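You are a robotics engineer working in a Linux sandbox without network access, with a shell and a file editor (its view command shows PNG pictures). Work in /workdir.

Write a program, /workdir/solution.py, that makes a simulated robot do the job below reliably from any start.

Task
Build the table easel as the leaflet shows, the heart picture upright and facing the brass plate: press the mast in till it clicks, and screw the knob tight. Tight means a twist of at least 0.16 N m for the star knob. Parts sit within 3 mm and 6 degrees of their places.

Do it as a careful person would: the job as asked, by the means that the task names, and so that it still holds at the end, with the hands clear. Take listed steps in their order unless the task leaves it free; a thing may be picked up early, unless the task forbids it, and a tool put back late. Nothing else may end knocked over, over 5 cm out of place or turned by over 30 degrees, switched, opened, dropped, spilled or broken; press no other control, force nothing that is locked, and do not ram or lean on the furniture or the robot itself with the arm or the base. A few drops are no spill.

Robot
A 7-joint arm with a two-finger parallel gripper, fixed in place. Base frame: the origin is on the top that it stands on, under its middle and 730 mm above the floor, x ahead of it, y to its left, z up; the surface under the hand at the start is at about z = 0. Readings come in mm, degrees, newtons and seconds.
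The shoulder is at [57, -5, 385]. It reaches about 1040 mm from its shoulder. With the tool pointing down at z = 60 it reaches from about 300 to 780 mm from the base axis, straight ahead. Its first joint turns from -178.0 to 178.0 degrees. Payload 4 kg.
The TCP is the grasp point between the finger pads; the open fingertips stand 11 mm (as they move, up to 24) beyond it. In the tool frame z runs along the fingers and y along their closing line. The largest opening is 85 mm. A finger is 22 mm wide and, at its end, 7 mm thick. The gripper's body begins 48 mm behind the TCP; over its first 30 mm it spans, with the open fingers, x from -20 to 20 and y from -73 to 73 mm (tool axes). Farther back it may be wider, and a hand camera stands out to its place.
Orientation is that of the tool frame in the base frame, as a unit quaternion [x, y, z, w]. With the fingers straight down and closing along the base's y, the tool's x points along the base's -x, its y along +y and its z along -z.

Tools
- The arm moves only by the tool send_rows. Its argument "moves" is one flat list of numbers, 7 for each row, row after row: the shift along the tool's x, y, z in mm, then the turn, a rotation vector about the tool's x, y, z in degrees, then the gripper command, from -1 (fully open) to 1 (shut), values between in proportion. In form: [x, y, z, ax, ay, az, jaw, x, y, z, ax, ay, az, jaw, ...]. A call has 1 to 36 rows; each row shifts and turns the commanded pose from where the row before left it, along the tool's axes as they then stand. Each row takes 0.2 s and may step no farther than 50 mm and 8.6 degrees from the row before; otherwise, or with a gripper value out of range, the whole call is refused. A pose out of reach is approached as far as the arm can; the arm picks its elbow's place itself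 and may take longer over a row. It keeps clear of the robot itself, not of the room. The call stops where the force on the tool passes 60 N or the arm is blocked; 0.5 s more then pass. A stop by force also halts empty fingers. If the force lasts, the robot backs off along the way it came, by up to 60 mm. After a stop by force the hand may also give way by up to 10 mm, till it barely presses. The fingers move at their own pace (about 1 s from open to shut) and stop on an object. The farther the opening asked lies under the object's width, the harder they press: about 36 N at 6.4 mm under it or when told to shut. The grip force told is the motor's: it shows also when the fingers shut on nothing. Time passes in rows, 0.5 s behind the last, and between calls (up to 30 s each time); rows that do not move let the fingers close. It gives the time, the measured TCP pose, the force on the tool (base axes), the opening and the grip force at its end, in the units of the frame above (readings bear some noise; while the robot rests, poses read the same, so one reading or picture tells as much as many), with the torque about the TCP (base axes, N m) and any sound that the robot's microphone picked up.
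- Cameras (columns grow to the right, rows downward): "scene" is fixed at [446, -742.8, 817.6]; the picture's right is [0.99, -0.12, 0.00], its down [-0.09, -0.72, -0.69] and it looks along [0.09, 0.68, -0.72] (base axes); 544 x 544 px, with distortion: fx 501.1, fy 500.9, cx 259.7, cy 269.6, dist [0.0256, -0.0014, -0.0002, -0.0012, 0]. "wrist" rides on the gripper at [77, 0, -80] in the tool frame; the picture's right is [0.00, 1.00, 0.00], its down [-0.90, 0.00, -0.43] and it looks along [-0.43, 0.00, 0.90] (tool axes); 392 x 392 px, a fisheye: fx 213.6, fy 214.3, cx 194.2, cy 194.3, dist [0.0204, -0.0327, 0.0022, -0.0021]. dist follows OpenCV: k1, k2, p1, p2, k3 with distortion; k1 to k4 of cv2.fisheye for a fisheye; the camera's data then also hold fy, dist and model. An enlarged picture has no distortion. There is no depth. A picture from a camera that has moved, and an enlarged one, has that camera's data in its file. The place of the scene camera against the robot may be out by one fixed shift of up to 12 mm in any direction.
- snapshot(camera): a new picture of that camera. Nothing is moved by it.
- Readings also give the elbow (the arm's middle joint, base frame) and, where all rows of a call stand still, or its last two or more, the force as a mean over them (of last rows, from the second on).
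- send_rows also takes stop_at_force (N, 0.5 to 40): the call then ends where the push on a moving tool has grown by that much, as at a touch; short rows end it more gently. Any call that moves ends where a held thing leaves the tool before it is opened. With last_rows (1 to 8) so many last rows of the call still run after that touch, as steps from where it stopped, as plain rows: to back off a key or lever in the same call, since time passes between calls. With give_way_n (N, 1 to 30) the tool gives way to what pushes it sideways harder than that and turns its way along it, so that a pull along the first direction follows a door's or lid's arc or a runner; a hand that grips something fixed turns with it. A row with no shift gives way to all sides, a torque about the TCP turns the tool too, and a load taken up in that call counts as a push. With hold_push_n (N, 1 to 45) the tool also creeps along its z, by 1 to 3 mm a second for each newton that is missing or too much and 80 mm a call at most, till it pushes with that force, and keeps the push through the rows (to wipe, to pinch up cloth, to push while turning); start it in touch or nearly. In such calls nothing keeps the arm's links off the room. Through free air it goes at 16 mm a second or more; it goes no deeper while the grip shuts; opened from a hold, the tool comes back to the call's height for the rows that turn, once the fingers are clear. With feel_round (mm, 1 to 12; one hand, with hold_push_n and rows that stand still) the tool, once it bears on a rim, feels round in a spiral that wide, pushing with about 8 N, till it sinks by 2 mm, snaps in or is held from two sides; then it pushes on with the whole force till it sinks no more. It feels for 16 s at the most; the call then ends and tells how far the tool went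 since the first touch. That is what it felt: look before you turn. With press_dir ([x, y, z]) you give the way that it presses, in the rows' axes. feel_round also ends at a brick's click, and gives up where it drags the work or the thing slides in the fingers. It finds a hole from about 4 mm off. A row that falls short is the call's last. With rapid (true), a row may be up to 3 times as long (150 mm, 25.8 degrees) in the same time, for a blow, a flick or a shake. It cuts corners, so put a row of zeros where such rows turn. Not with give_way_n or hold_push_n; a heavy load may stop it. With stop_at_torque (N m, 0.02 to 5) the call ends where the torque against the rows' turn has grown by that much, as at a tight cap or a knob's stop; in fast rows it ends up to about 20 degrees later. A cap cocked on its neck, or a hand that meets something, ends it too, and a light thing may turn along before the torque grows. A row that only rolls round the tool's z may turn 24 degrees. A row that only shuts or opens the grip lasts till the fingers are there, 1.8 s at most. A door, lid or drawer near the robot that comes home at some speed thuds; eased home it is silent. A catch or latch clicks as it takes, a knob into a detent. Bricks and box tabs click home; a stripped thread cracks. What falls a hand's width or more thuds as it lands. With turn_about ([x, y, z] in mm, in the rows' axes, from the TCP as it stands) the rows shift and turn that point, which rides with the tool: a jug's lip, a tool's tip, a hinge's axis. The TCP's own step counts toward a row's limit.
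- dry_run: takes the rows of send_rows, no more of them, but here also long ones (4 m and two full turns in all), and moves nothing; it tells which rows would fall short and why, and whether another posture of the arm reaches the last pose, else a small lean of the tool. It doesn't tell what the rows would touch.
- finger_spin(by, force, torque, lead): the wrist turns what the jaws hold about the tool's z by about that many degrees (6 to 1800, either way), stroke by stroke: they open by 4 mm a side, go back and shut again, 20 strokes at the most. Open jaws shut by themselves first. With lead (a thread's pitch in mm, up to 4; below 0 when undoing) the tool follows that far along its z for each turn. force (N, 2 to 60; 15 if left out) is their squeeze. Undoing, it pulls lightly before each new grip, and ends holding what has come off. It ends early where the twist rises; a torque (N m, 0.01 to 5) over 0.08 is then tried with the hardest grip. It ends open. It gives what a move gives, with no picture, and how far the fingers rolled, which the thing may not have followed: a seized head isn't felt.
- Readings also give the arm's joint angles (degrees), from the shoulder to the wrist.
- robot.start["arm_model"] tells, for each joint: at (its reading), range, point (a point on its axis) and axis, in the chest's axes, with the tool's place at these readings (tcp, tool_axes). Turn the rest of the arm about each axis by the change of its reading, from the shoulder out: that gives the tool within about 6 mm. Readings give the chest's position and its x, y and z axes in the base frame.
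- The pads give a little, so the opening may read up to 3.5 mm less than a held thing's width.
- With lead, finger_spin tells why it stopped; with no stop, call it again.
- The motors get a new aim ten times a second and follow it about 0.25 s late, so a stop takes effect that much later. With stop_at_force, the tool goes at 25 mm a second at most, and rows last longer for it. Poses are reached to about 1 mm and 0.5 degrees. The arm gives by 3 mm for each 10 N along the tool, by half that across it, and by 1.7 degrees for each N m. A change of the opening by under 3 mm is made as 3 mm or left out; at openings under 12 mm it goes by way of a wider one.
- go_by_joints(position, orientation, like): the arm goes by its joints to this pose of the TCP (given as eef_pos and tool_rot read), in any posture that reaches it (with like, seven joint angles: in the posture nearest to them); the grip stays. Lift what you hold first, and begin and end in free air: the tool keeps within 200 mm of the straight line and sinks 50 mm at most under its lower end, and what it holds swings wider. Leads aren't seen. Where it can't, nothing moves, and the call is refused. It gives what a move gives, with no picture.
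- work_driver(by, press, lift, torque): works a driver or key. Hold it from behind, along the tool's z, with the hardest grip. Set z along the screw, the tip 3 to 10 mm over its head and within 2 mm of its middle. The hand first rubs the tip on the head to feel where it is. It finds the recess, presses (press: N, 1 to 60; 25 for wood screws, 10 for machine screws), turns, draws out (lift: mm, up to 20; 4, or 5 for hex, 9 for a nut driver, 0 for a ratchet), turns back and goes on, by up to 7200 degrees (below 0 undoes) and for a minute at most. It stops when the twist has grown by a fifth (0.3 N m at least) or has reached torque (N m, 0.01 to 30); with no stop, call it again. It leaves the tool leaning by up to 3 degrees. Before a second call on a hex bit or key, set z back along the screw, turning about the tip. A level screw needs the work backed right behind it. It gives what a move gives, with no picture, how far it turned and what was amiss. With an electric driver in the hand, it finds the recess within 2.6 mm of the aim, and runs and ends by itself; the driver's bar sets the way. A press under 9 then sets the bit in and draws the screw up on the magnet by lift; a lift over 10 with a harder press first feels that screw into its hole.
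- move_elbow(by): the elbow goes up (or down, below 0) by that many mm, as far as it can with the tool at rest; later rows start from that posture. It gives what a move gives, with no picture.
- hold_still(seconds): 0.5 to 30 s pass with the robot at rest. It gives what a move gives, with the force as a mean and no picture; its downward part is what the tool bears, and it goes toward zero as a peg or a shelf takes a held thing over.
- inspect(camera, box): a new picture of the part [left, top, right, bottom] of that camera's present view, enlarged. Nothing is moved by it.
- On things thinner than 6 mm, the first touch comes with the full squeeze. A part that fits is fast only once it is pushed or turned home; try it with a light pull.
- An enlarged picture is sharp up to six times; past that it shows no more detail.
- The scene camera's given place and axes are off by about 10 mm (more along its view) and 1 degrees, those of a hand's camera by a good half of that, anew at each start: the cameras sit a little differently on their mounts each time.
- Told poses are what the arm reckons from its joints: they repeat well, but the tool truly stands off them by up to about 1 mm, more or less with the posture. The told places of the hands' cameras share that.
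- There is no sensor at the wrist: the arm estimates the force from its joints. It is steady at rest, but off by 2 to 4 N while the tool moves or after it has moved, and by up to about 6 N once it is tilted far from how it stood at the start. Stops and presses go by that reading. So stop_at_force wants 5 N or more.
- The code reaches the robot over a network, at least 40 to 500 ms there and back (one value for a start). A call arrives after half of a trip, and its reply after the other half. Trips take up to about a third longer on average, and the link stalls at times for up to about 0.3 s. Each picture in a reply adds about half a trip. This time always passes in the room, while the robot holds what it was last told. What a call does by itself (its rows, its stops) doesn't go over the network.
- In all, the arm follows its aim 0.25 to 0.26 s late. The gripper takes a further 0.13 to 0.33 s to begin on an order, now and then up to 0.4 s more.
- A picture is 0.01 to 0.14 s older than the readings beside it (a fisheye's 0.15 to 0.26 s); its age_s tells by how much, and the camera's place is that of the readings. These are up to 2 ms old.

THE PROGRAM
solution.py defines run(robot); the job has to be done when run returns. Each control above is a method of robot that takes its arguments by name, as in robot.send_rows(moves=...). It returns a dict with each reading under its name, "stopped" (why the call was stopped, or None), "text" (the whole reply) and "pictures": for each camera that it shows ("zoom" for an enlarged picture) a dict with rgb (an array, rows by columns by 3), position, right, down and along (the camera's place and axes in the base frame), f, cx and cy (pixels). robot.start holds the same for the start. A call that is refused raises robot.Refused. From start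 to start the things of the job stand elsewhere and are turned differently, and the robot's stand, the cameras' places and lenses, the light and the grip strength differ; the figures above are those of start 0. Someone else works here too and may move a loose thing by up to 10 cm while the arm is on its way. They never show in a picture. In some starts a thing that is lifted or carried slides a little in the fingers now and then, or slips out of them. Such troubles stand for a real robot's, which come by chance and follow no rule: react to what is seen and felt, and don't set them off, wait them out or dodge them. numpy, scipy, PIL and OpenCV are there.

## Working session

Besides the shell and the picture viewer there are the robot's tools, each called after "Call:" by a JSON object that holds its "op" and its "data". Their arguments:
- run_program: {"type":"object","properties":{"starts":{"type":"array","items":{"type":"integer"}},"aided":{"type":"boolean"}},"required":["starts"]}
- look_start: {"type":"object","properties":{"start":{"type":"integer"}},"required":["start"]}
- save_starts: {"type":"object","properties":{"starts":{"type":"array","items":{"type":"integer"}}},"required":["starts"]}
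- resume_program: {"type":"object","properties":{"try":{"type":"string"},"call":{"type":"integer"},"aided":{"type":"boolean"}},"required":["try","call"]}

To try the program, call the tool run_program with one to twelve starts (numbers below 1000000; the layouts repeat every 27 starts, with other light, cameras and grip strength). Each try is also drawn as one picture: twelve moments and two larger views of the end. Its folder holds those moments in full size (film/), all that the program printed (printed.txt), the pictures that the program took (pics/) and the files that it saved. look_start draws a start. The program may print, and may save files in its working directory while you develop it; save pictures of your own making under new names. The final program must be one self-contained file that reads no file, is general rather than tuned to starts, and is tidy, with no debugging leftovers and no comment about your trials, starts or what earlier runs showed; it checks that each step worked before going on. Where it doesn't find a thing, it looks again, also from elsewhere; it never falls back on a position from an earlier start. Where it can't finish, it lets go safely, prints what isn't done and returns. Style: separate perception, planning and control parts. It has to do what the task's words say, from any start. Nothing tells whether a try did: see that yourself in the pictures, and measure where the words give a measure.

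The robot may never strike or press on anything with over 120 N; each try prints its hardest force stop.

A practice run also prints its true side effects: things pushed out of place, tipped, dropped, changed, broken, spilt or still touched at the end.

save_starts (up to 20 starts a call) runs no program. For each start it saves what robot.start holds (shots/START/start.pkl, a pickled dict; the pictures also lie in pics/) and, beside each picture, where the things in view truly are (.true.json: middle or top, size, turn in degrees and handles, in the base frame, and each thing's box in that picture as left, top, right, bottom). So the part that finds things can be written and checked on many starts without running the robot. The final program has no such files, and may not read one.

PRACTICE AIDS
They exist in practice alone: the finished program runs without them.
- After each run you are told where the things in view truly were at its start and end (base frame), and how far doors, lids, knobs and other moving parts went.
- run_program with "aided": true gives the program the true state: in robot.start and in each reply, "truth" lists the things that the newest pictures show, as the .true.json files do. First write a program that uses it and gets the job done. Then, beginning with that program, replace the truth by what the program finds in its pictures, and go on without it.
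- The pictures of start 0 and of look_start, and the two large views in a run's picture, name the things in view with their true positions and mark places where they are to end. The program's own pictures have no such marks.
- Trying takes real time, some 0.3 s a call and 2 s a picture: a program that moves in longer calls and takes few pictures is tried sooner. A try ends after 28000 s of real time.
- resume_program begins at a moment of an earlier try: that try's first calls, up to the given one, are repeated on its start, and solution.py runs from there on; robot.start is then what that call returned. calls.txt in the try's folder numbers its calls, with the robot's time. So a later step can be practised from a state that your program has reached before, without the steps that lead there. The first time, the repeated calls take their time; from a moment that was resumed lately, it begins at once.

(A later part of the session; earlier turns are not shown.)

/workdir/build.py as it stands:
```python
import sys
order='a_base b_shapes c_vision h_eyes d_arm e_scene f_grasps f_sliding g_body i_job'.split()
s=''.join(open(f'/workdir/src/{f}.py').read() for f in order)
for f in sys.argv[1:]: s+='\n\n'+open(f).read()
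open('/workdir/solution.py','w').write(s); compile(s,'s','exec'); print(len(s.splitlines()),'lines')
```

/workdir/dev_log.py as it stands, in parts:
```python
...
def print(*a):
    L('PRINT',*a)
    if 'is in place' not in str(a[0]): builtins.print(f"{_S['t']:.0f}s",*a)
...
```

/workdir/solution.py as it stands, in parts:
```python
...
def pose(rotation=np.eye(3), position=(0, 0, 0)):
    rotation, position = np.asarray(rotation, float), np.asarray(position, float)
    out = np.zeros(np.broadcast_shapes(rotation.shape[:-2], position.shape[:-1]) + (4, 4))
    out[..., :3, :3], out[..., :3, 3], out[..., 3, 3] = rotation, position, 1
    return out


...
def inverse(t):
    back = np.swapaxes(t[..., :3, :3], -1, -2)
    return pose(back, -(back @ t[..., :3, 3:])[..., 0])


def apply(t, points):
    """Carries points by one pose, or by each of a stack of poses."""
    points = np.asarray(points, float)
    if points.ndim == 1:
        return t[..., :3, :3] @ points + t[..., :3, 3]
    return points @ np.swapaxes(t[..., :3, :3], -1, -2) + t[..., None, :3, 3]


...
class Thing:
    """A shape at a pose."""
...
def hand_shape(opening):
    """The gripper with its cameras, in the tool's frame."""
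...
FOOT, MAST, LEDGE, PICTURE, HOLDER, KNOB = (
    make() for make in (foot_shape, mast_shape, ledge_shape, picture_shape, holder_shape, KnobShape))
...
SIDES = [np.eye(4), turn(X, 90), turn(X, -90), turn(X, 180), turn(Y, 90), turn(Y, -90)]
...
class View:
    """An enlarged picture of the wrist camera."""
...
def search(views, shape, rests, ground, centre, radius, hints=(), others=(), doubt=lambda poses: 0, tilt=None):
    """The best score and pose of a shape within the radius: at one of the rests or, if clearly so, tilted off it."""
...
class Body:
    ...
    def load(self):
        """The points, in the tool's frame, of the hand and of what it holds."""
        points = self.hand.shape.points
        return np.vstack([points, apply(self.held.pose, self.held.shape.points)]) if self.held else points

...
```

View /workdir/v/s206.png

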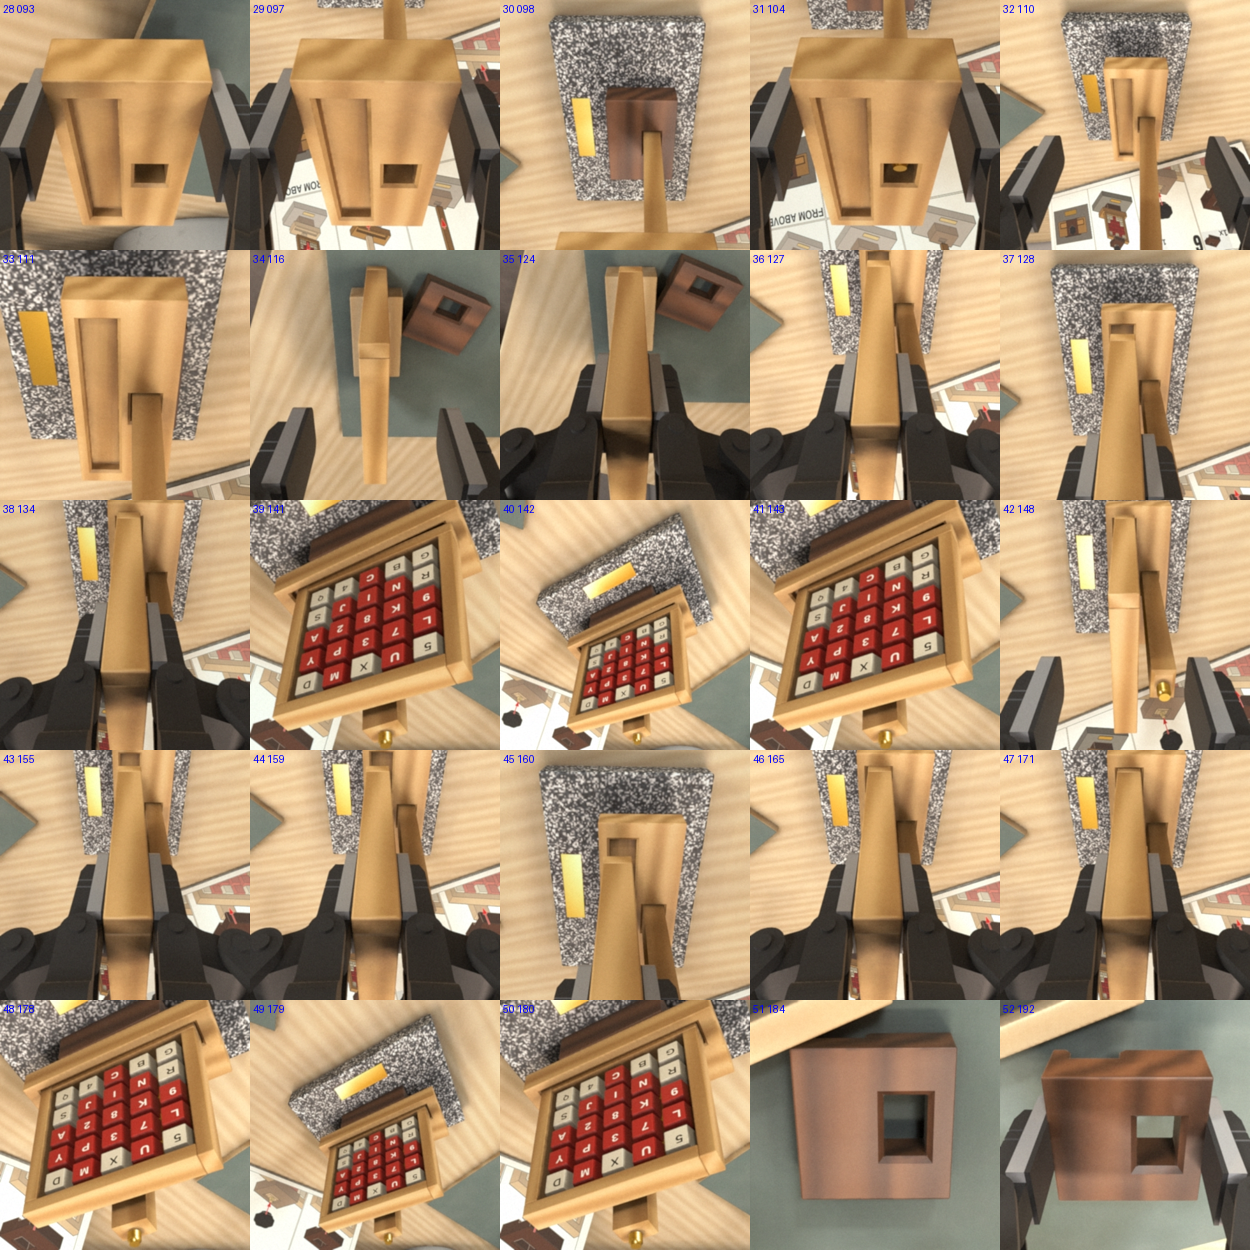

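View /workdir/v/s207.png

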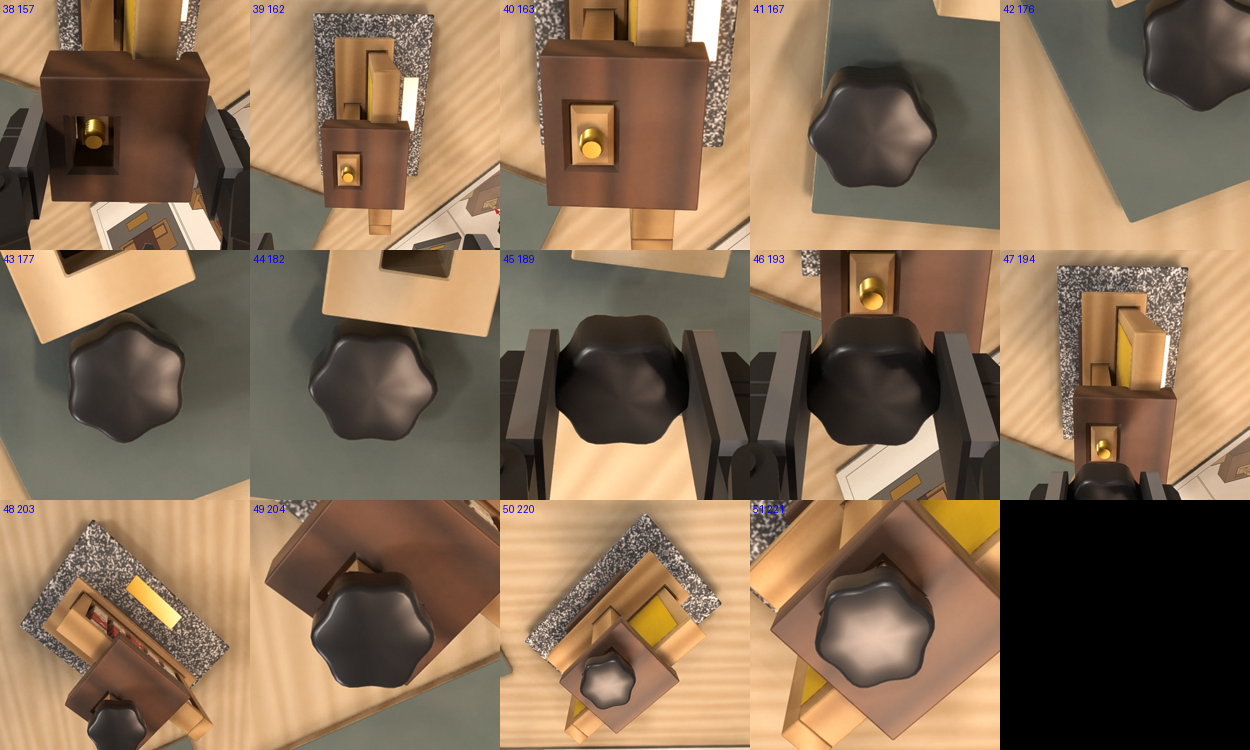

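View /workdir/v/s211.png

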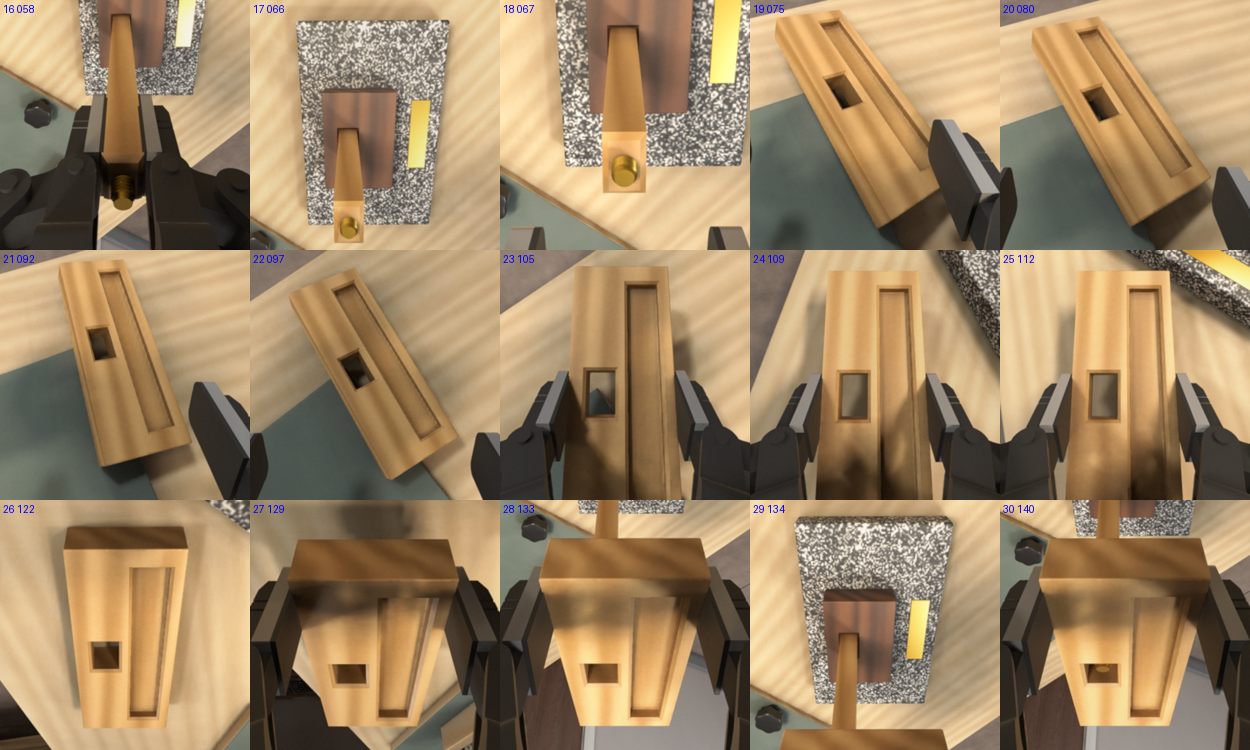

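```bash
cd /workdir && export OMP_NUM_THREADS=1 OPENBLAS_NUM_THREADS=1 && cat runs/037_start207/pics/167_zoom.json; echo; sed -n 135,165p runs/037_start207/calls.txt; ls runs/037_start207/pics | grep png | tr '\n' ' '; ls runs/037_start207/film; cat > m207.py <<'EOF'
import json,glob,numpy as np
from PIL import Image
from solution import *
np.set_printoptions(precision=1,suppress=True)
for n in (167,176,177,182):
    d=json.load(open(f'runs/037_start207/pics/{n}_zoom.json')); d['rgb']=np.asarray(Image.open(f'runs/037_start207/pics/{n}_zoom.png').convert('RGB'))
    cam=pose(np.c_[d['right'],d['down'],d['along']],d['position'])
    mount=pose(np.c_[[0,1,0],[-0.9026,0,-0.4305],[-0.4305,0,0.9026]],[77,0,-80])
    tool=cam@inverse(mount)
    v=View(d,Thing(hand_shape(64),tool),mount)
    m,at=search([v],KNOB,SIDES[:1],lambda p:np.full(len(p),9.),np.array([410,-220,20]),60)
    print(n,round(m,2),at[:3,3],'tool',tool[:3,3],tool[:3,2].round(2)*100,tool[:3,1].round(2)*100,'knob in tool',apply(inverse(tool),apply(at,KNOB.middle)))
EOF
python3 m207.py
```

```text
{"position": [386.0, -292.8, 204.9], "right": [-0.9234, 0.3839, 0.0014], "down": [0.3475, 0.8342, 0.4282], "along": [0.1633, 0.3958, -0.9037], "f": 1227.9, "cx": 170.3, "cy": 224.2, "age_s": 0.221}
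135 317.1 s hold_still
136 317.2 s inspect
137 318.1 s inspect
138 323.5 s go_by_joints
139 324.8 s send_rows
140 325.9 s hold_still
141 326.0 s inspect
142 327.2 s send_rows
143 328.0 s send_rows
144 332.1 s send_rows
145 333.4 s send_rows
146 337.2 s go_by_joints
147 338.0 s send_rows
148 339.1 s hold_still
149 339.1 s inspect
150 339.6 s inspect
151 347.6 s go_by_joints
152 349.0 s send_rows
153 350.1 s hold_still
154 350.1 s inspect
155 351.3 s send_rows
156 352.1 s send_rows
157 356.1 s send_rows
158 357.4 s send_rows
159 359.2 s send_rows
160 360.3 s hold_still
161 360.4 s inspect
162 367.8 s send_rows
163 368.9 s hold_still
164 369.0 s inspect
165 369.6 s inspect
000_scene.png 000_wrist.png 005_zoom.png 006_zoom.png 007_zoom.png 008_zoom.png 012_zoom.png 013_zoom.png 014_zoom.png 015_zoom.png 019_zoom.png 023_zoom.png 027_zoom.png 031_zoom.png 036_zoom.png 045_zoom.png 049_zoom.png 050_zoom.png 056_zoom.png 064_zoom.png 065_zoom.png 070_zoom.png 078_zoom.png 082_zoom.png 083_zoom.png 089_zoom.png 095_zoom.png 096_zoom.png 102_zoom.png 110_zoom.png 115_zoom.png 116_zoom.png 122_zoom.png 128_zoom.png 129_zoom.png 130_zoom.png 137_zoom.png 145_zoom.png 150_zoom.png 151_zoom.png 157_zoom.png 162_zoom.png 163_zoom.png 167_zoom.png 176_zoom.png 177_zoom.png 182_zoom.png 189_zoom.png 193_zoom.png 194_zoom.png 203_zoom.png 204_zoom.png 220_zoom.png 221_zoom.png 00_0s.png
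01_30s.png
02_51s.png
03_95s.png
04_122s.png
05_160s.png
06_204s.png
07_245s.png
08_290s.png
09_348s.png
10_455s.png
11_590s.png
167 0.53 [ 414.  -216.4    8.8] tool [ 415.4 -221.9  124.7] [  -0.   -0. -100.] [-92.  38.   0.] knob in tool [ -4.8   3.3 105.4]
176 0.42 [ 387.5 -216.4    8.9] tool [ 416.4 -222.5  124.3] [   0.   -0. -100.] [-62.  79.  -0.] knob in tool [ 19.1  22.9 104.8]
177 0.55 [ 387.8 -216.3    8.4] tool [ 416.4 -222.5  124.3] [   0.   -0. -100.] [-62.  79.  -0.] knob in tool [ 18.8  22.8 105.3]
182 0.42 [ 383.7 -216.6    8.6] tool [ 384.8 -223.2  124.3] [   0.    0. -100.] [-94.  34.  -0.] knob in tool [ -5.5   3.5 105.2]
```

```bash
cd /workdir && python3 build.py dev_log.py
```

```text
2466 lines
```

Call:
{"op": "run_program", "data": {"starts": [91,92,93,94,95,96,97,98,99,100,101,102], "aided": true}}

```text
start 91: the program ran to its end; ended at 597 s after 189 calls; force stops 0; side effects: none; picture: runs/038_start91/film.png
truly, at the start (base frame, mm): easel foot middle [542.0, -3.0, 26.0], turned 118.0 degrees; easel ledge middle [209.0, -120.0, 18.0], turned -41.0 degrees; heart picture middle [766.0, 149.0, 68.0], turned 19.0 degrees; top holder middle [805.0, 234.0, 18.0], turned -18.0 degrees; easel mast middle [354.0, -185.0, 95.0], turned 47.0 degrees; star knob middle [424.0, -144.0, 20.0], turned -41.0 degrees; mast board middle [279.0, -155.0, 17.0], turned 47.0 degrees
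truly, at the end (base frame, mm): easel foot middle [541.0, -3.0, 26.0], turned 118.0 degrees; easel ledge middle [533.0, -7.0, 61.0], turned 118.0 degrees; heart picture middle [544.0, -2.0, 123.0], turned 118.0 degrees; top holder middle [533.0, -8.0, 184.0], turned 118.0 degrees; easel mast middle [524.0, -12.0, 116.0], turned 118.0 degrees; star knob middle [524.0, -12.0, 204.0], turned -61.0 degrees; easel leaflet middle [306.0, 255.0, 133.0], turned 52.0 degrees; mast board middle [279.0, -155.0, 17.0], turned 47.0 degrees

start 92: the program ran to its end; ended at 569 s after 189 calls; force stops 0; side effects: none; picture: runs/038_start92/film.png
truly, at the start (base frame, mm): easel foot middle [576.0, 127.0, 26.0], turned -145.0 degrees; easel ledge middle [291.0, -17.0, 18.0], turned -96.0 degrees; heart picture middle [822.0, 214.0, 68.0], turned 43.0 degrees; top holder middle [635.0, 329.0, 15.0], turned -135.0 degrees; easel mast middle [414.0, -97.0, 95.0], turned 42.0 degrees; star knob middle [336.0, -175.0, 20.0], turned 77.0 degrees; mast board middle [342.0, -62.0, 17.0], turned 42.0 degrees
truly, at the end (base frame, mm): easel foot middle [576.0, 127.0, 26.0], turned -145.0 degrees; easel ledge middle [582.0, 120.0, 61.0], turned -145.0 degrees; heart picture middle [576.0, 130.0, 123.0], turned -145.0 degrees; top holder middle [582.0, 120.0, 184.0], turned -145.0 degrees; easel mast middle [588.0, 111.0, 116.0], turned 35.0 degrees; star knob middle [588.0, 111.0, 204.0], turned 97.0 degrees; picture board middle [782.0, 286.0, 15.0], turned 43.0 degrees; easel leaflet middle [341.0, 368.0, 133.0], turned 29.0 degrees; mast board middle [342.0, -62.0, 17.0], turned 42.0 degrees
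272s The top holder: the fingers didn't shut on it.

start 93: the program ran to its end; ended at 638 s after 178 calls; force stops 0; side effects: none; picture: runs/038_start93/film.png
truly, at the start (base frame, mm): easel foot middle [565.0, 16.0, 26.0], turned -178.0 degrees; easel ledge middle [388.0, -90.0, 18.0], turned -176.0 degrees; heart picture middle [813.0, 205.0, 68.0], turned 48.0 degrees; top holder middle [577.0, 257.0, 14.0], turned 137.0 degrees; easel mast middle [382.0, -206.0, 95.0], turned 30.0 degrees; star knob middle [450.0, -216.0, 20.0], turned 128.0 degrees; easel leaflet middle [276.0, 232.0, 133.0], turned 36.0 degrees
truly, at the end (base frame, mm): easel foot middle [565.0, 16.0, 26.0], turned -178.0 degrees; easel ledge middle [565.0, 7.0, 61.0], turned -178.0 degrees; heart picture middle [565.0, 18.0, 123.0], turned -178.0 degrees; top holder middle [565.0, 7.0, 184.0], turned -178.0 degrees; easel mast middle [565.0, -4.0, 116.0], turned 2.0 degrees; star knob middle [565.0, -4.0, 204.0], turned 125.0 degrees; mast board middle [319.0, -156.0, 17.0], turned 30.0 degrees; easel leaflet middle [276.0, 232.0, 133.0], turned 36.0 degrees

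start 94: the program ran to its end; ended at 615 s after 199 calls; force stops 0; side effects: none; picture: runs/038_start94/film.png
truly, at the start (base frame, mm): easel foot middle [628.0, 83.0, 26.0], turned -176.0 degrees; easel ledge middle [412.0, -61.0, 18.0], turned -27.0 degrees; heart picture middle [869.0, 210.0, 68.0], turned 46.0 degrees; top holder middle [721.0, 237.0, 18.0], turned -21.0 degrees; easel mast middle [485.0, -164.0, 95.0], turned 54.0 degrees; star knob middle [370.0, -133.0, 20.0], turned -180.0 degrees; easel leaflet middle [396.0, 243.0, 133.0], turned 46.0 degrees
truly, at the end (base frame, mm): easel foot middle [628.0, 83.0, 26.0], turned -176.0 degrees; easel ledge middle [629.0, 73.0, 61.0], turned -177.0 degrees; heart picture middle [629.0, 85.0, 123.0], turned -176.0 degrees; top holder middle [629.0, 73.0, 184.0], turned -176.0 degrees; easel mast middle [629.0, 63.0, 116.0], turned 4.0 degrees; star knob middle [629.0, 63.0, 204.0], turned -175.0 degrees; easel leaflet middle [396.0, 243.0, 133.0], turned 46.0 degrees; picture board middle [825.0, 280.0, 15.0], turned 46.0 degrees; mast board middle [406.0, -145.0, 17.0], turned 54.0 degrees

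start 95: the program ran to its end; ended at 612 s after 177 calls; force stops 0; side effects: none; picture: runs/038_start95/film.png
truly, at the start (base frame, mm): easel foot middle [475.0, 47.0, 26.0], turned -110.0 degrees; easel ledge middle [206.0, -164.0, 18.0], turned 24.0 degrees; heart picture middle [769.0, 170.0, 68.0], turned 56.0 degrees; top holder middle [560.0, 244.0, 15.0], turned 171.0 degrees; easel mast middle [304.0, -205.0, 95.0], turned 35.0 degrees; star knob middle [247.0, -241.0, 20.0], turned -54.0 degrees; easel leaflet middle [272.0, 269.0, 133.0], turned 39.0 degrees
truly, at the end (base frame, mm): easel foot middle [475.0, 47.0, 26.0], turned -110.0 degrees; easel ledge middle [484.0, 43.0, 61.0], turned -109.0 degrees; heart picture middle [472.0, 46.0, 123.0], turned -109.0 degrees; top holder middle [484.0, 43.0, 184.0], turned -109.0 degrees; easel mast middle [494.0, 40.0, 116.0], turned 71.0 degrees; star knob middle [494.0, 40.0, 204.0], turned -47.0 degrees; easel leaflet middle [272.0, 269.0, 133.0], turned 39.0 degrees; picture board middle [714.0, 231.0, 15.0], turned 56.0 degrees; mast board middle [236.0, -160.0, 17.0], turned 35.0 degrees

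start 96: the program ran to its end; ended at 587 s after 179 calls; force stops 0; side effects: none; picture: runs/038_start96/film.png
truly, at the start (base frame, mm): easel foot middle [361.0, 311.0, 26.0], turned -18.0 degrees; easel ledge middle [560.0, 260.0, 18.0], turned -47.0 degrees; heart picture middle [73.0, 476.0, 68.0], turned -179.0 degrees; top holder middle [29.0, 397.0, 18.0], turned -139.0 degrees; easel mast middle [648.0, 419.0, 95.0], turned 161.0 degrees; star knob middle [767.0, 333.0, 20.0], turned -121.0 degrees; picture board middle [54.0, 396.0, 15.0], turned -179.0 degrees
truly, at the end (base frame, mm): easel foot middle [361.0, 312.0, 26.0], turned -18.0 degrees; easel ledge middle [364.0, 321.0, 61.0], turned -18.0 degrees; heart picture middle [361.0, 310.0, 123.0], turned -18.0 degrees; top holder middle [364.0, 321.0, 184.0], turned -18.0 degrees; easel mast middle [367.0, 331.0, 116.0], turned 162.0 degrees; star knob middle [367.0, 331.0, 204.0], turned -137.0 degrees; easel leaflet middle [435.0, 36.0, 133.0], turned -172.0 degrees; mast board middle [653.0, 338.0, 17.0], turned 161.0 degrees; picture board middle [54.0, 396.0, 15.0], turned -179.0 degrees

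start 97: the program ran to its end; ended at 590 s after 185 calls; force stops 0; side effects: none; picture: runs/038_start97/film.png
truly, at the start (base frame, mm): easel foot middle [370.0, 452.0, 26.0], turned 100.0 degrees; easel ledge middle [288.0, 139.0, 18.0], turned -105.0 degrees; heart picture middle [457.0, 693.0, 68.0], turned 79.0 degrees; top holder middle [315.0, 605.0, 14.0], turned 173.0 degrees; easel mast middle [422.0, 184.0, 95.0], turned 84.0 degrees; star knob middle [404.0, 270.0, 20.0], turned 43.0 degrees; easel leaflet middle [33.0, 526.0, 133.0], turned 104.0 degrees
truly, at the end (base frame, mm): easel foot middle [370.0, 452.0, 26.0], turned 100.0 degrees; easel ledge middle [361.0, 451.0, 61.0], turned 100.0 degrees; heart picture middle [372.0, 453.0, 123.0], turned 100.0 degrees; top holder middle [361.0, 450.0, 184.0], turned 100.0 degrees; easel mast middle [351.0, 449.0, 116.0], turned 100.0 degrees; star knob middle [351.0, 449.0, 204.0], turned 44.0 degrees; easel leaflet middle [33.0, 526.0, 133.0], turned 104.0 degrees; picture board middle [382.0, 728.0, 15.0], turned 79.0 degrees; mast board middle [344.0, 162.0, 17.0], turned 84.0 degrees

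start 98: the program ran to its end; ended at 563 s after 186 calls; force stops 0; side effects: none; picture: runs/038_start98/film.png
truly, at the start (base frame, mm): easel foot middle [448.0, 115.0, 26.0], turned 118.0 degrees; easel ledge middle [363.0, -64.0, 18.0], turned 156.0 degrees; heart picture middle [752.0, 250.0, 68.0], turned 70.0 degrees; top holder middle [692.0, 253.0, 18.0], turned 137.0 degrees; easel mast middle [348.0, -169.0, 95.0], turned 50.0 degrees; star knob middle [184.0, -161.0, 20.0], turned -133.0 degrees; mast board middle [271.0, -144.0, 17.0], turned 50.0 degrees
truly, at the end (base frame, mm): easel foot middle [448.0, 115.0, 26.0], turned 118.0 degrees; easel ledge middle [439.0, 111.0, 61.0], turned 118.0 degrees; heart picture middle [450.0, 116.0, 123.0], turned 118.0 degrees; top holder middle [439.0, 110.0, 184.0], turned 118.0 degrees; easel mast middle [430.0, 105.0, 116.0], turned 118.0 degrees; star knob middle [430.0, 105.0, 204.0], turned -121.0 degrees; easel leaflet middle [265.0, 366.0, 133.0], turned 58.0 degrees; mast board middle [271.0, -144.0, 17.0], turned 50.0 degrees; picture board middle [684.0, 296.0, 15.0], turned 70.0 degrees

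start 99: the program ran to its end; ended at 636 s after 199 calls; force stops 0; side effects: none; picture: runs/038_start99/film.png
truly, at the start (base frame, mm): easel foot middle [476.0, -5.0, 26.0], turned -95.0 degrees; easel ledge middle [317.0, -344.0, 18.0], turned -120.0 degrees; heart picture middle [757.0, 127.0, 68.0], turned 62.0 degrees; top holder middle [642.0, 85.0, 18.0], turned 179.0 degrees; easel mast middle [361.0, -258.0, 95.0], turned 62.0 degrees; star knob middle [416.0, -220.0, 20.0], turned -172.0 degrees; mast board middle [281.0, -249.0, 17.0], turned 62.0 degrees
truly, at the end (base frame, mm): easel foot middle [476.0, -5.0, 26.0], turned -95.0 degrees; easel ledge middle [485.0, -6.0, 61.0], turned -95.0 degrees; heart picture middle [474.0, -5.0, 123.0], turned -94.0 degrees; top holder middle [486.0, -6.0, 184.0], turned -94.0 degrees; easel mast middle [496.0, -6.0, 116.0], turned 86.0 degrees; star knob middle [496.0, -6.0, 204.0], turned -153.0 degrees; easel leaflet middle [318.0, 221.0, 133.0], turned 42.0 degrees; picture board middle [696.0, 182.0, 15.0], turned 62.0 degrees; mast board middle [281.0, -249.0, 17.0], turned 62.0 degrees

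start 100: the program ran to its end; ended at 575 s after 176 calls; force stops 0; side effects: none; picture: runs/038_start100/film.png
truly, at the start (base frame, mm): easel foot middle [498.0, 10.0, 26.0], turned -128.0 degrees; easel ledge middle [652.0, -161.0, 18.0], turned -128.0 degrees; heart picture middle [432.0, 253.0, 68.0], turned 132.0 degrees; top holder middle [315.0, 182.0, 18.0], turned 14.0 degrees; easel mast middle [751.0, -127.0, 95.0], turned 123.0 degrees; star knob middle [829.0, -186.0, 20.0], turned -34.0 degrees; easel leaflet middle [352.0, -237.0, 133.0], turned 128.0 degrees; mast board middle [704.0, -193.0, 17.0], turned 123.0 degrees
truly, at the end (base frame, mm): easel foot middle [498.0, 10.0, 26.0], turned -128.0 degrees; easel ledge middle [505.0, 4.0, 61.0], turned -128.0 degrees; heart picture middle [497.0, 12.0, 123.0], turned -128.0 degrees; top holder middle [505.0, 4.0, 184.0], turned -128.0 degrees; easel mast middle [513.0, -3.0, 116.0], turned 52.0 degrees; star knob middle [513.0, -3.0, 204.0], turned -6.0 degrees; easel leaflet middle [352.0, -237.0, 133.0], turned 128.0 degrees; picture board middle [359.0, 215.0, 15.0], turned 132.0 degrees; mast board middle [704.0, -193.0, 17.0], turned 123.0 degrees

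start 101: the program ran to its end; ended at 779 s after 237 calls; force stops 0; side effects: none; picture: runs/038_start101/film.png
truly, at the start (base frame, mm): easel foot middle [519.0, 85.0, 26.0], turned -92.0 degrees; easel ledge middle [206.0, -86.0, 18.0], turned 155.0 degrees; heart picture middle [750.0, 209.0, 68.0], turned 49.0 degrees; top holder middle [657.0, 332.0, 18.0], turned -158.0 degrees; easel mast middle [339.0, -173.0, 95.0], turned 47.0 degrees; star knob middle [310.0, -297.0, 11.0], turned -81.0 degrees; easel leaflet middle [257.0, 271.0, 133.0], turned 46.0 degrees; picture board middle [703.0, 276.0, 15.0], turned 49.0 degrees
truly, at the end (base frame, mm): easel foot middle [520.0, 85.0, 26.0], turned -92.0 degrees; easel ledge middle [529.0, 84.0, 61.0], turned -92.0 degrees; heart picture middle [518.0, 84.0, 123.0], turned -92.0 degrees; top holder middle [529.0, 84.0, 184.0], turned -92.0 degrees; easel mast middle [540.0, 84.0, 116.0], turned 88.0 degrees; star knob middle [540.0, 84.0, 204.0], turned -89.0 degrees; picture board middle [703.0, 276.0, 15.0], turned 49.0 degrees; easel leaflet middle [257.0, 271.0, 133.0], turned 46.0 degrees
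500s The star knob: the fingers didn't shut on it.

start 102: the program ran to its end; ended at 767 s after 282 calls; force stops 0; side effects: none; picture: runs/038_start102/film.png
truly, at the start (base frame, mm): easel foot middle [525.0, 65.0, 26.0], turned 128.0 degrees; easel ledge middle [370.0, -4.0, 18.0], turned -32.0 degrees; heart picture middle [737.0, 237.0, 68.0], turned 38.0 degrees; top holder middle [676.0, 149.0, 18.0], turned 123.0 degrees; easel mast middle [362.0, -150.0, 95.0], turned 38.0 degrees; star knob middle [342.0, -265.0, 11.0], turned -138.0 degrees; easel leaflet middle [263.0, 286.0, 133.0], turned 46.0 degrees
truly, at the end (base frame, mm): easel foot middle [525.0, 65.0, 26.0], turned 128.0 degrees; easel ledge middle [517.0, 59.0, 61.0], turned 129.0 degrees; heart picture middle [526.0, 67.0, 123.0], turned 129.0 degrees; top holder middle [517.0, 59.0, 184.0], turned 128.0 degrees; easel mast middle [509.0, 53.0, 116.0], turned 128.0 degrees; star knob middle [509.0, 53.0, 204.0], turned -110.0 degrees; easel leaflet middle [263.0, 286.0, 133.0], turned 46.0 degrees; mast board middle [292.0, -110.0, 17.0], turned 38.0 degrees; picture board middle [704.0, 313.0, 15.0], turned 38.0 degrees
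364s The picture: it doesn't show in its place.
447s The top holder: it slipped out of the fingers.
```

```bash
cd /workdir && cat lg.sh; awk '/ledge is in place/{f=1} f{print} /picture is in place/{exit}' runs/038_start102/log.txt | cut -c1-190
```

```text
#!/bin/bash
# lg.sh RUN_START [from-pattern]
sed -n "/${2:-.}/,\$p" /workdir/runs/$1/log.txt | sed 's/  */ /g; s/\[ /[/g; s/ \]/]/g' | cut -c1-${W:-150}
  219 PRINT The ledge is in place.
  219 GRASP picture [-39.    0.   83.5] lean 0 w16 +32
  232     swing [704. 216. 243.] [  25.   61.   23.   37.  -20.   84. -153.] dq 2.0  
  235   search picture n=1 v27 0.54 [736.8 237.4  67.1] err [-0.2  0.4 -0.9] yaw 0.5 tilt 0.1/0 1s
  243     grip 15.9 38.9 [-0.5, -1.1, 0.6] 
  246   in hand v28 [13.4 -0.1 12.7 -0.  31.3 -0. ] 0.30 err [ 1.7  1.7 18.4] yaw -0.3 tilt 31.0/10
  246 DEST [526.6  66.   63.5] True
  246     low 20 z 165 q [-14.  56. -10.  69. -14.  79. -39.] 2s
  253     arrived dq [ 1. -0.  2. -1. -2.  2.  1.]
  254   in hand v29 [14.9  0.3 19.3  0.  41.6  0. ] 0.26 err [ 6.  -8.2 -6.9] yaw 0.5 tilt 41.2/21
  254   easel v30 0.36 err [-0.1  0.2 -0.6] yaw 0.0 tilt 0.0/0 mast [ 0.  0.  0. -0. -0.  0.] ledge [-0.1  0.2  0.  -0.  -0.   0.1]
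  254 DEST [604.2 149.3  57.5] False
  254     low 11 z 132 q [ 41.  47.  16.  84.   7.  50. -94.] 1s
  261     arrived dq [ 1.  1.  1.  0. -1. -1.  0.]
  262   in hand v31 [ 6.  -0.1  3.8 -0.  -3.2  0. ] 0.22 err [  4.7 -11.3   4.5] yaw 2.8 tilt 87.2/32
  262 DEST [604.2 149.3  57.5] False
  265     line 26  off [ 6.   0.9 20.1] 1.0 F [-1.9 -3.3 31.9]  
  267     line 72 5.0 off [ 7.  -0.7 59.3] 1.0 F [-0.9  0.5 -0.5] STOP 
  270 GRASP picture [-39.    0.   83.5] lean 53 w16 +32
  273     swing [530. 290. 172.] [  57.   64.    2.   68.   45.   81. -137.] dq 2.0  
  275   search picture n=1 v32 0.48 [594.9 180.3  57.4] err [ 0.9  0.3 -1.6] yaw 61.1 tilt 89.9/0 1s
  275   search picture n=1 v33 0.47 [594.3 180.   57.4] err [ 0.3 -0.  -1.6] yaw 44.4 tilt 89.9/0 1s
  275 GRASP picture [-39.    0.   83.5] lean 52 w16 +32
  278     swing [542. 271. 158.] [  54.   64.    3.   70.   46.   77. -137.] dq 3.0  
  280   search picture n=1 v34 0.48 [594.2 179.9  57.7] err [ 0.2 -0.1 -1.3] yaw 39.5 tilt 89.9/0 1s
  288     grip 15.9 38.9 [-2.1, 2.8, 3.0] 
  292   in hand v35 [ 1.4 -0.2 -5.9 -0.  -3.9 -0. ] 0.48 err [-1.6  3.5  4.6] yaw 2.2 tilt 86.0/0
  292 DEST [526.5  66.3  63.4] True
  292     low 23 z 103 q [-28.  63. -42.  68.  10.  80. -57.] 2s
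  299     arrived dq [-0.  0. -1.  0.  1. -0. -0.]
  300   in hand v36 [ 6.9 -0.  13.6  0.  17.8 -0. ] 0.34 err [  1.9  -1.  -11.7] yaw -1.2 tilt 17.8/86
  300   easel v37 0.39 err [ 0.2  1.1 -0.7] yaw 0.2 tilt 0.1/0 mast [-0.   0.2  0.  -0.  -0.  -0. ] ledge [-0.1 -0.   0.   0.  -0.   0.9]
  300 DEST [525.  250.   -0.5] False
  300     low 10 z 134 q [-20.  77. -47.  66.  -0.  71. -65.] 1s
  306     arrived dq [ 0.  0.  0. -1. -0.  1.  0.]
  307   in hand v38 [2.1 0.1 3.2 0.  0.2 0. ] 0.30 err [ -1.7   3.2 -12.1] yaw 179.4 tilt 0.2/101
  307 DEST [525.  250.   -0.5] False
  312     line 32 5.0 off [ 0.1 -0.5 21.9] 0.2 F [-0.2 -2.   0.1] STOP 
  314 GRASP picture [-39.    0.   83.5] lean 0 w16 +32
  319     swing [545. 216. 232.] [ 25.  39.   1.  83.  -0.  58. -84.] dq 1.0  
  322   search picture n=1 v39 0.49 [528.4 243.9  58. ] err [-0.6  0.9 -1. ] yaw 0.5 tilt 0.1/90 1s
  322 GRASP picture [-39.    0.   83.5] lean 0 w16 +32
  331     grip 15.9 38.9 [0.3, -0.3, 1.0] 
  334   in hand v40 [ 0.5 -0.2 -0.6 -0.   0.  -0. ] 0.45 err [-0.3  0.2 -0.3] yaw 56.8 tilt 0.2/90
  334 DEST [526.8  67.4  63.3] True
  334     low 14 z 139 q [  3.  39.  -2.  94.   1.  47. -56.] 1s
  339     arrived dq [-0. -0. -0.  0.  0.  0. -1.]
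  340   in hand v41 [ 0.2 -0.1 -0.2  0.   0.  -0. ] 0.43 err [0.6 0.4 0.1] yaw 92.7 tilt 0.1/90
  340   easel v42 0.20 err [ 0.4  0.6 -0.7] yaw 0.7 tilt 0.1/0 mast [-0.   0.2  0.   0.   0.  -0.1] ledge [0.1 0.1 0.  0.  0.  0.4]
  340 DEST [526.8  66.9  63.4] True
  344     line 2 8.0 off [-0.3  0.1 -0.2] 0.2 F [-0.3 -1.   0.5]  
  352     helix off [-0.1  0.2  0.9] F [0.4 0.  4.8]  
  353   in hand v43 [-0.6 -0.1  3.2  0.   1.1  0. ] 0.46 err [ 0.3  0.6 -3.3] yaw -144.8 tilt 1.0/90
  355     line 7 6.0 off [-0.9  0.9  6.5] 0.7 F [-1.1 -0.2  2.7] STOP 
  363     swing [576. 154. 312.] [ 25.  54.  -0.  44.  16. 105.  35.] dq 0.0  
  364   search picture n=1 v44 0.41 [524.4  64.5 121.4] err [-1.6 -1.5 -1.6] yaw -157.1 tilt 90.8/90 1s
  364   face [ 0.7 -0.8  0. ] [-0.8 -0.7  0. ] err [-1.6 -1.5 -1.6] yaw 22.9 tilt 89.2/90 [525.0, 65.0, 26.0] [704.0, 313.0, 15.0]
  364   easel v45 0.24 err [-0.8  0.6 -0.7] yaw 0.7 tilt 0.1/0 mast [-0. -0. -0.  0. -0. -0.] ledge [ 0.3  0.1  0.   0.  -0.   0.7]
  364   sits v46 False [ 57.8   4.4  57.1   2.7 -89.2   0.5] 0.43 err [-1.5 -1.2 -1.8] yaw 21.2 tilt 89.4/90
  364 PRINT The picture: it doesn't show in its place.
  364 GRASP picture [ 39.    0.  102.5] lean 37 w16 +32
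  374     swing [594. -12. 242.] [-14.  63.  -4.  43. -18. 104. 142.] dq 4.0  
  376   search picture n=1 v47 0.51 [526.   66.6 122.6] err [-0.   0.6 -0.4] yaw 136.3 tilt 89.6/90 1s
  384     grip 15.9 39.0 [0.1, -1.3, 1.9] 
  387   in hand v48 [ 0.1 -0.5  0.3 -0.   0.1 -0. ] 0.49 err [-0.7  0.1  0.2] yaw -71.9 tilt 89.9/90
  387 DEST [525.5  67.1  63.3] True
  387     low 22 z 162 q [ 78.  53.  46. 116.  35.  31.  54.] 3s
  396     arrived dq [ 1.  1.  1. -0. -2. -0.  2.]
  396   in hand v49 [0.2 0.1 0.8 0.  0.7 0. ] 0.43 err [ 0.6  0.1 -0.9] yaw 0.5 tilt 0.9/0
  396   easel v50 0.23 err [-1.3 -0.  -0.6] yaw 1.0 tilt 0.1/0 mast [-0.  -0.1  0.   0.  -0.  -0.1] ledge [-0.  -0.1 -0.   0.   0.   0.5]
  396 DEST [525.5  66.4  63.4] True
  400     line 3 8.0 off [-0.7  0.3  0.1] 0.4 F [-2.8  2.2  2.2]  
  408     helix off [-0.6 -0.2 -0.1] F [-4.   2.8  2.5]  
  409   in hand v51 [ 0.3 -0.1 -0.5 -0.  -0.3 -0. ] 0.37 err [-0.3 -0.2 -1.2] yaw 0.4 tilt 0.4/0
  411     line 8 6.0 off [-0.8  1.2  7.5] 0.4 F [-3.7  2.8  3.5] STOP 
  418     swing [574. 154. 311.] [ 26.  54.   1.  45.  15. 104.  36.] dq 1.0  
  419   search picture n=1 v52 0.42 [524.   66.2 121.7] err [-1.  -0.8 -1.3] yaw 111.3 tilt 90.3/0 1s
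  419   face [0. 0. 1.] [-0.8 -0.6  0. ] err [-1.  -0.8 -1.3] yaw 1.2 tilt 0.9/0 [525.0, 65.0, 26.0] [704.0, 313.0, 15.0]
  419   easel v53 0.23 err [-1.4  0.5 -0.8] yaw 1.0 tilt 0.2/0 mast [-0.1 -0.  -0.   0.  -0.  -0. ] ledge [ 0.2  0.1  0.   0.  -0.   0.6]
  419   sits v54 True [ 0.2  2.3 -0.   0.8  0.4  1.2] 0.46 err [-1.1 -0.8 -1.3] yaw 1.2 tilt 0.9/0
  419 PRINT The picture is in place.
```

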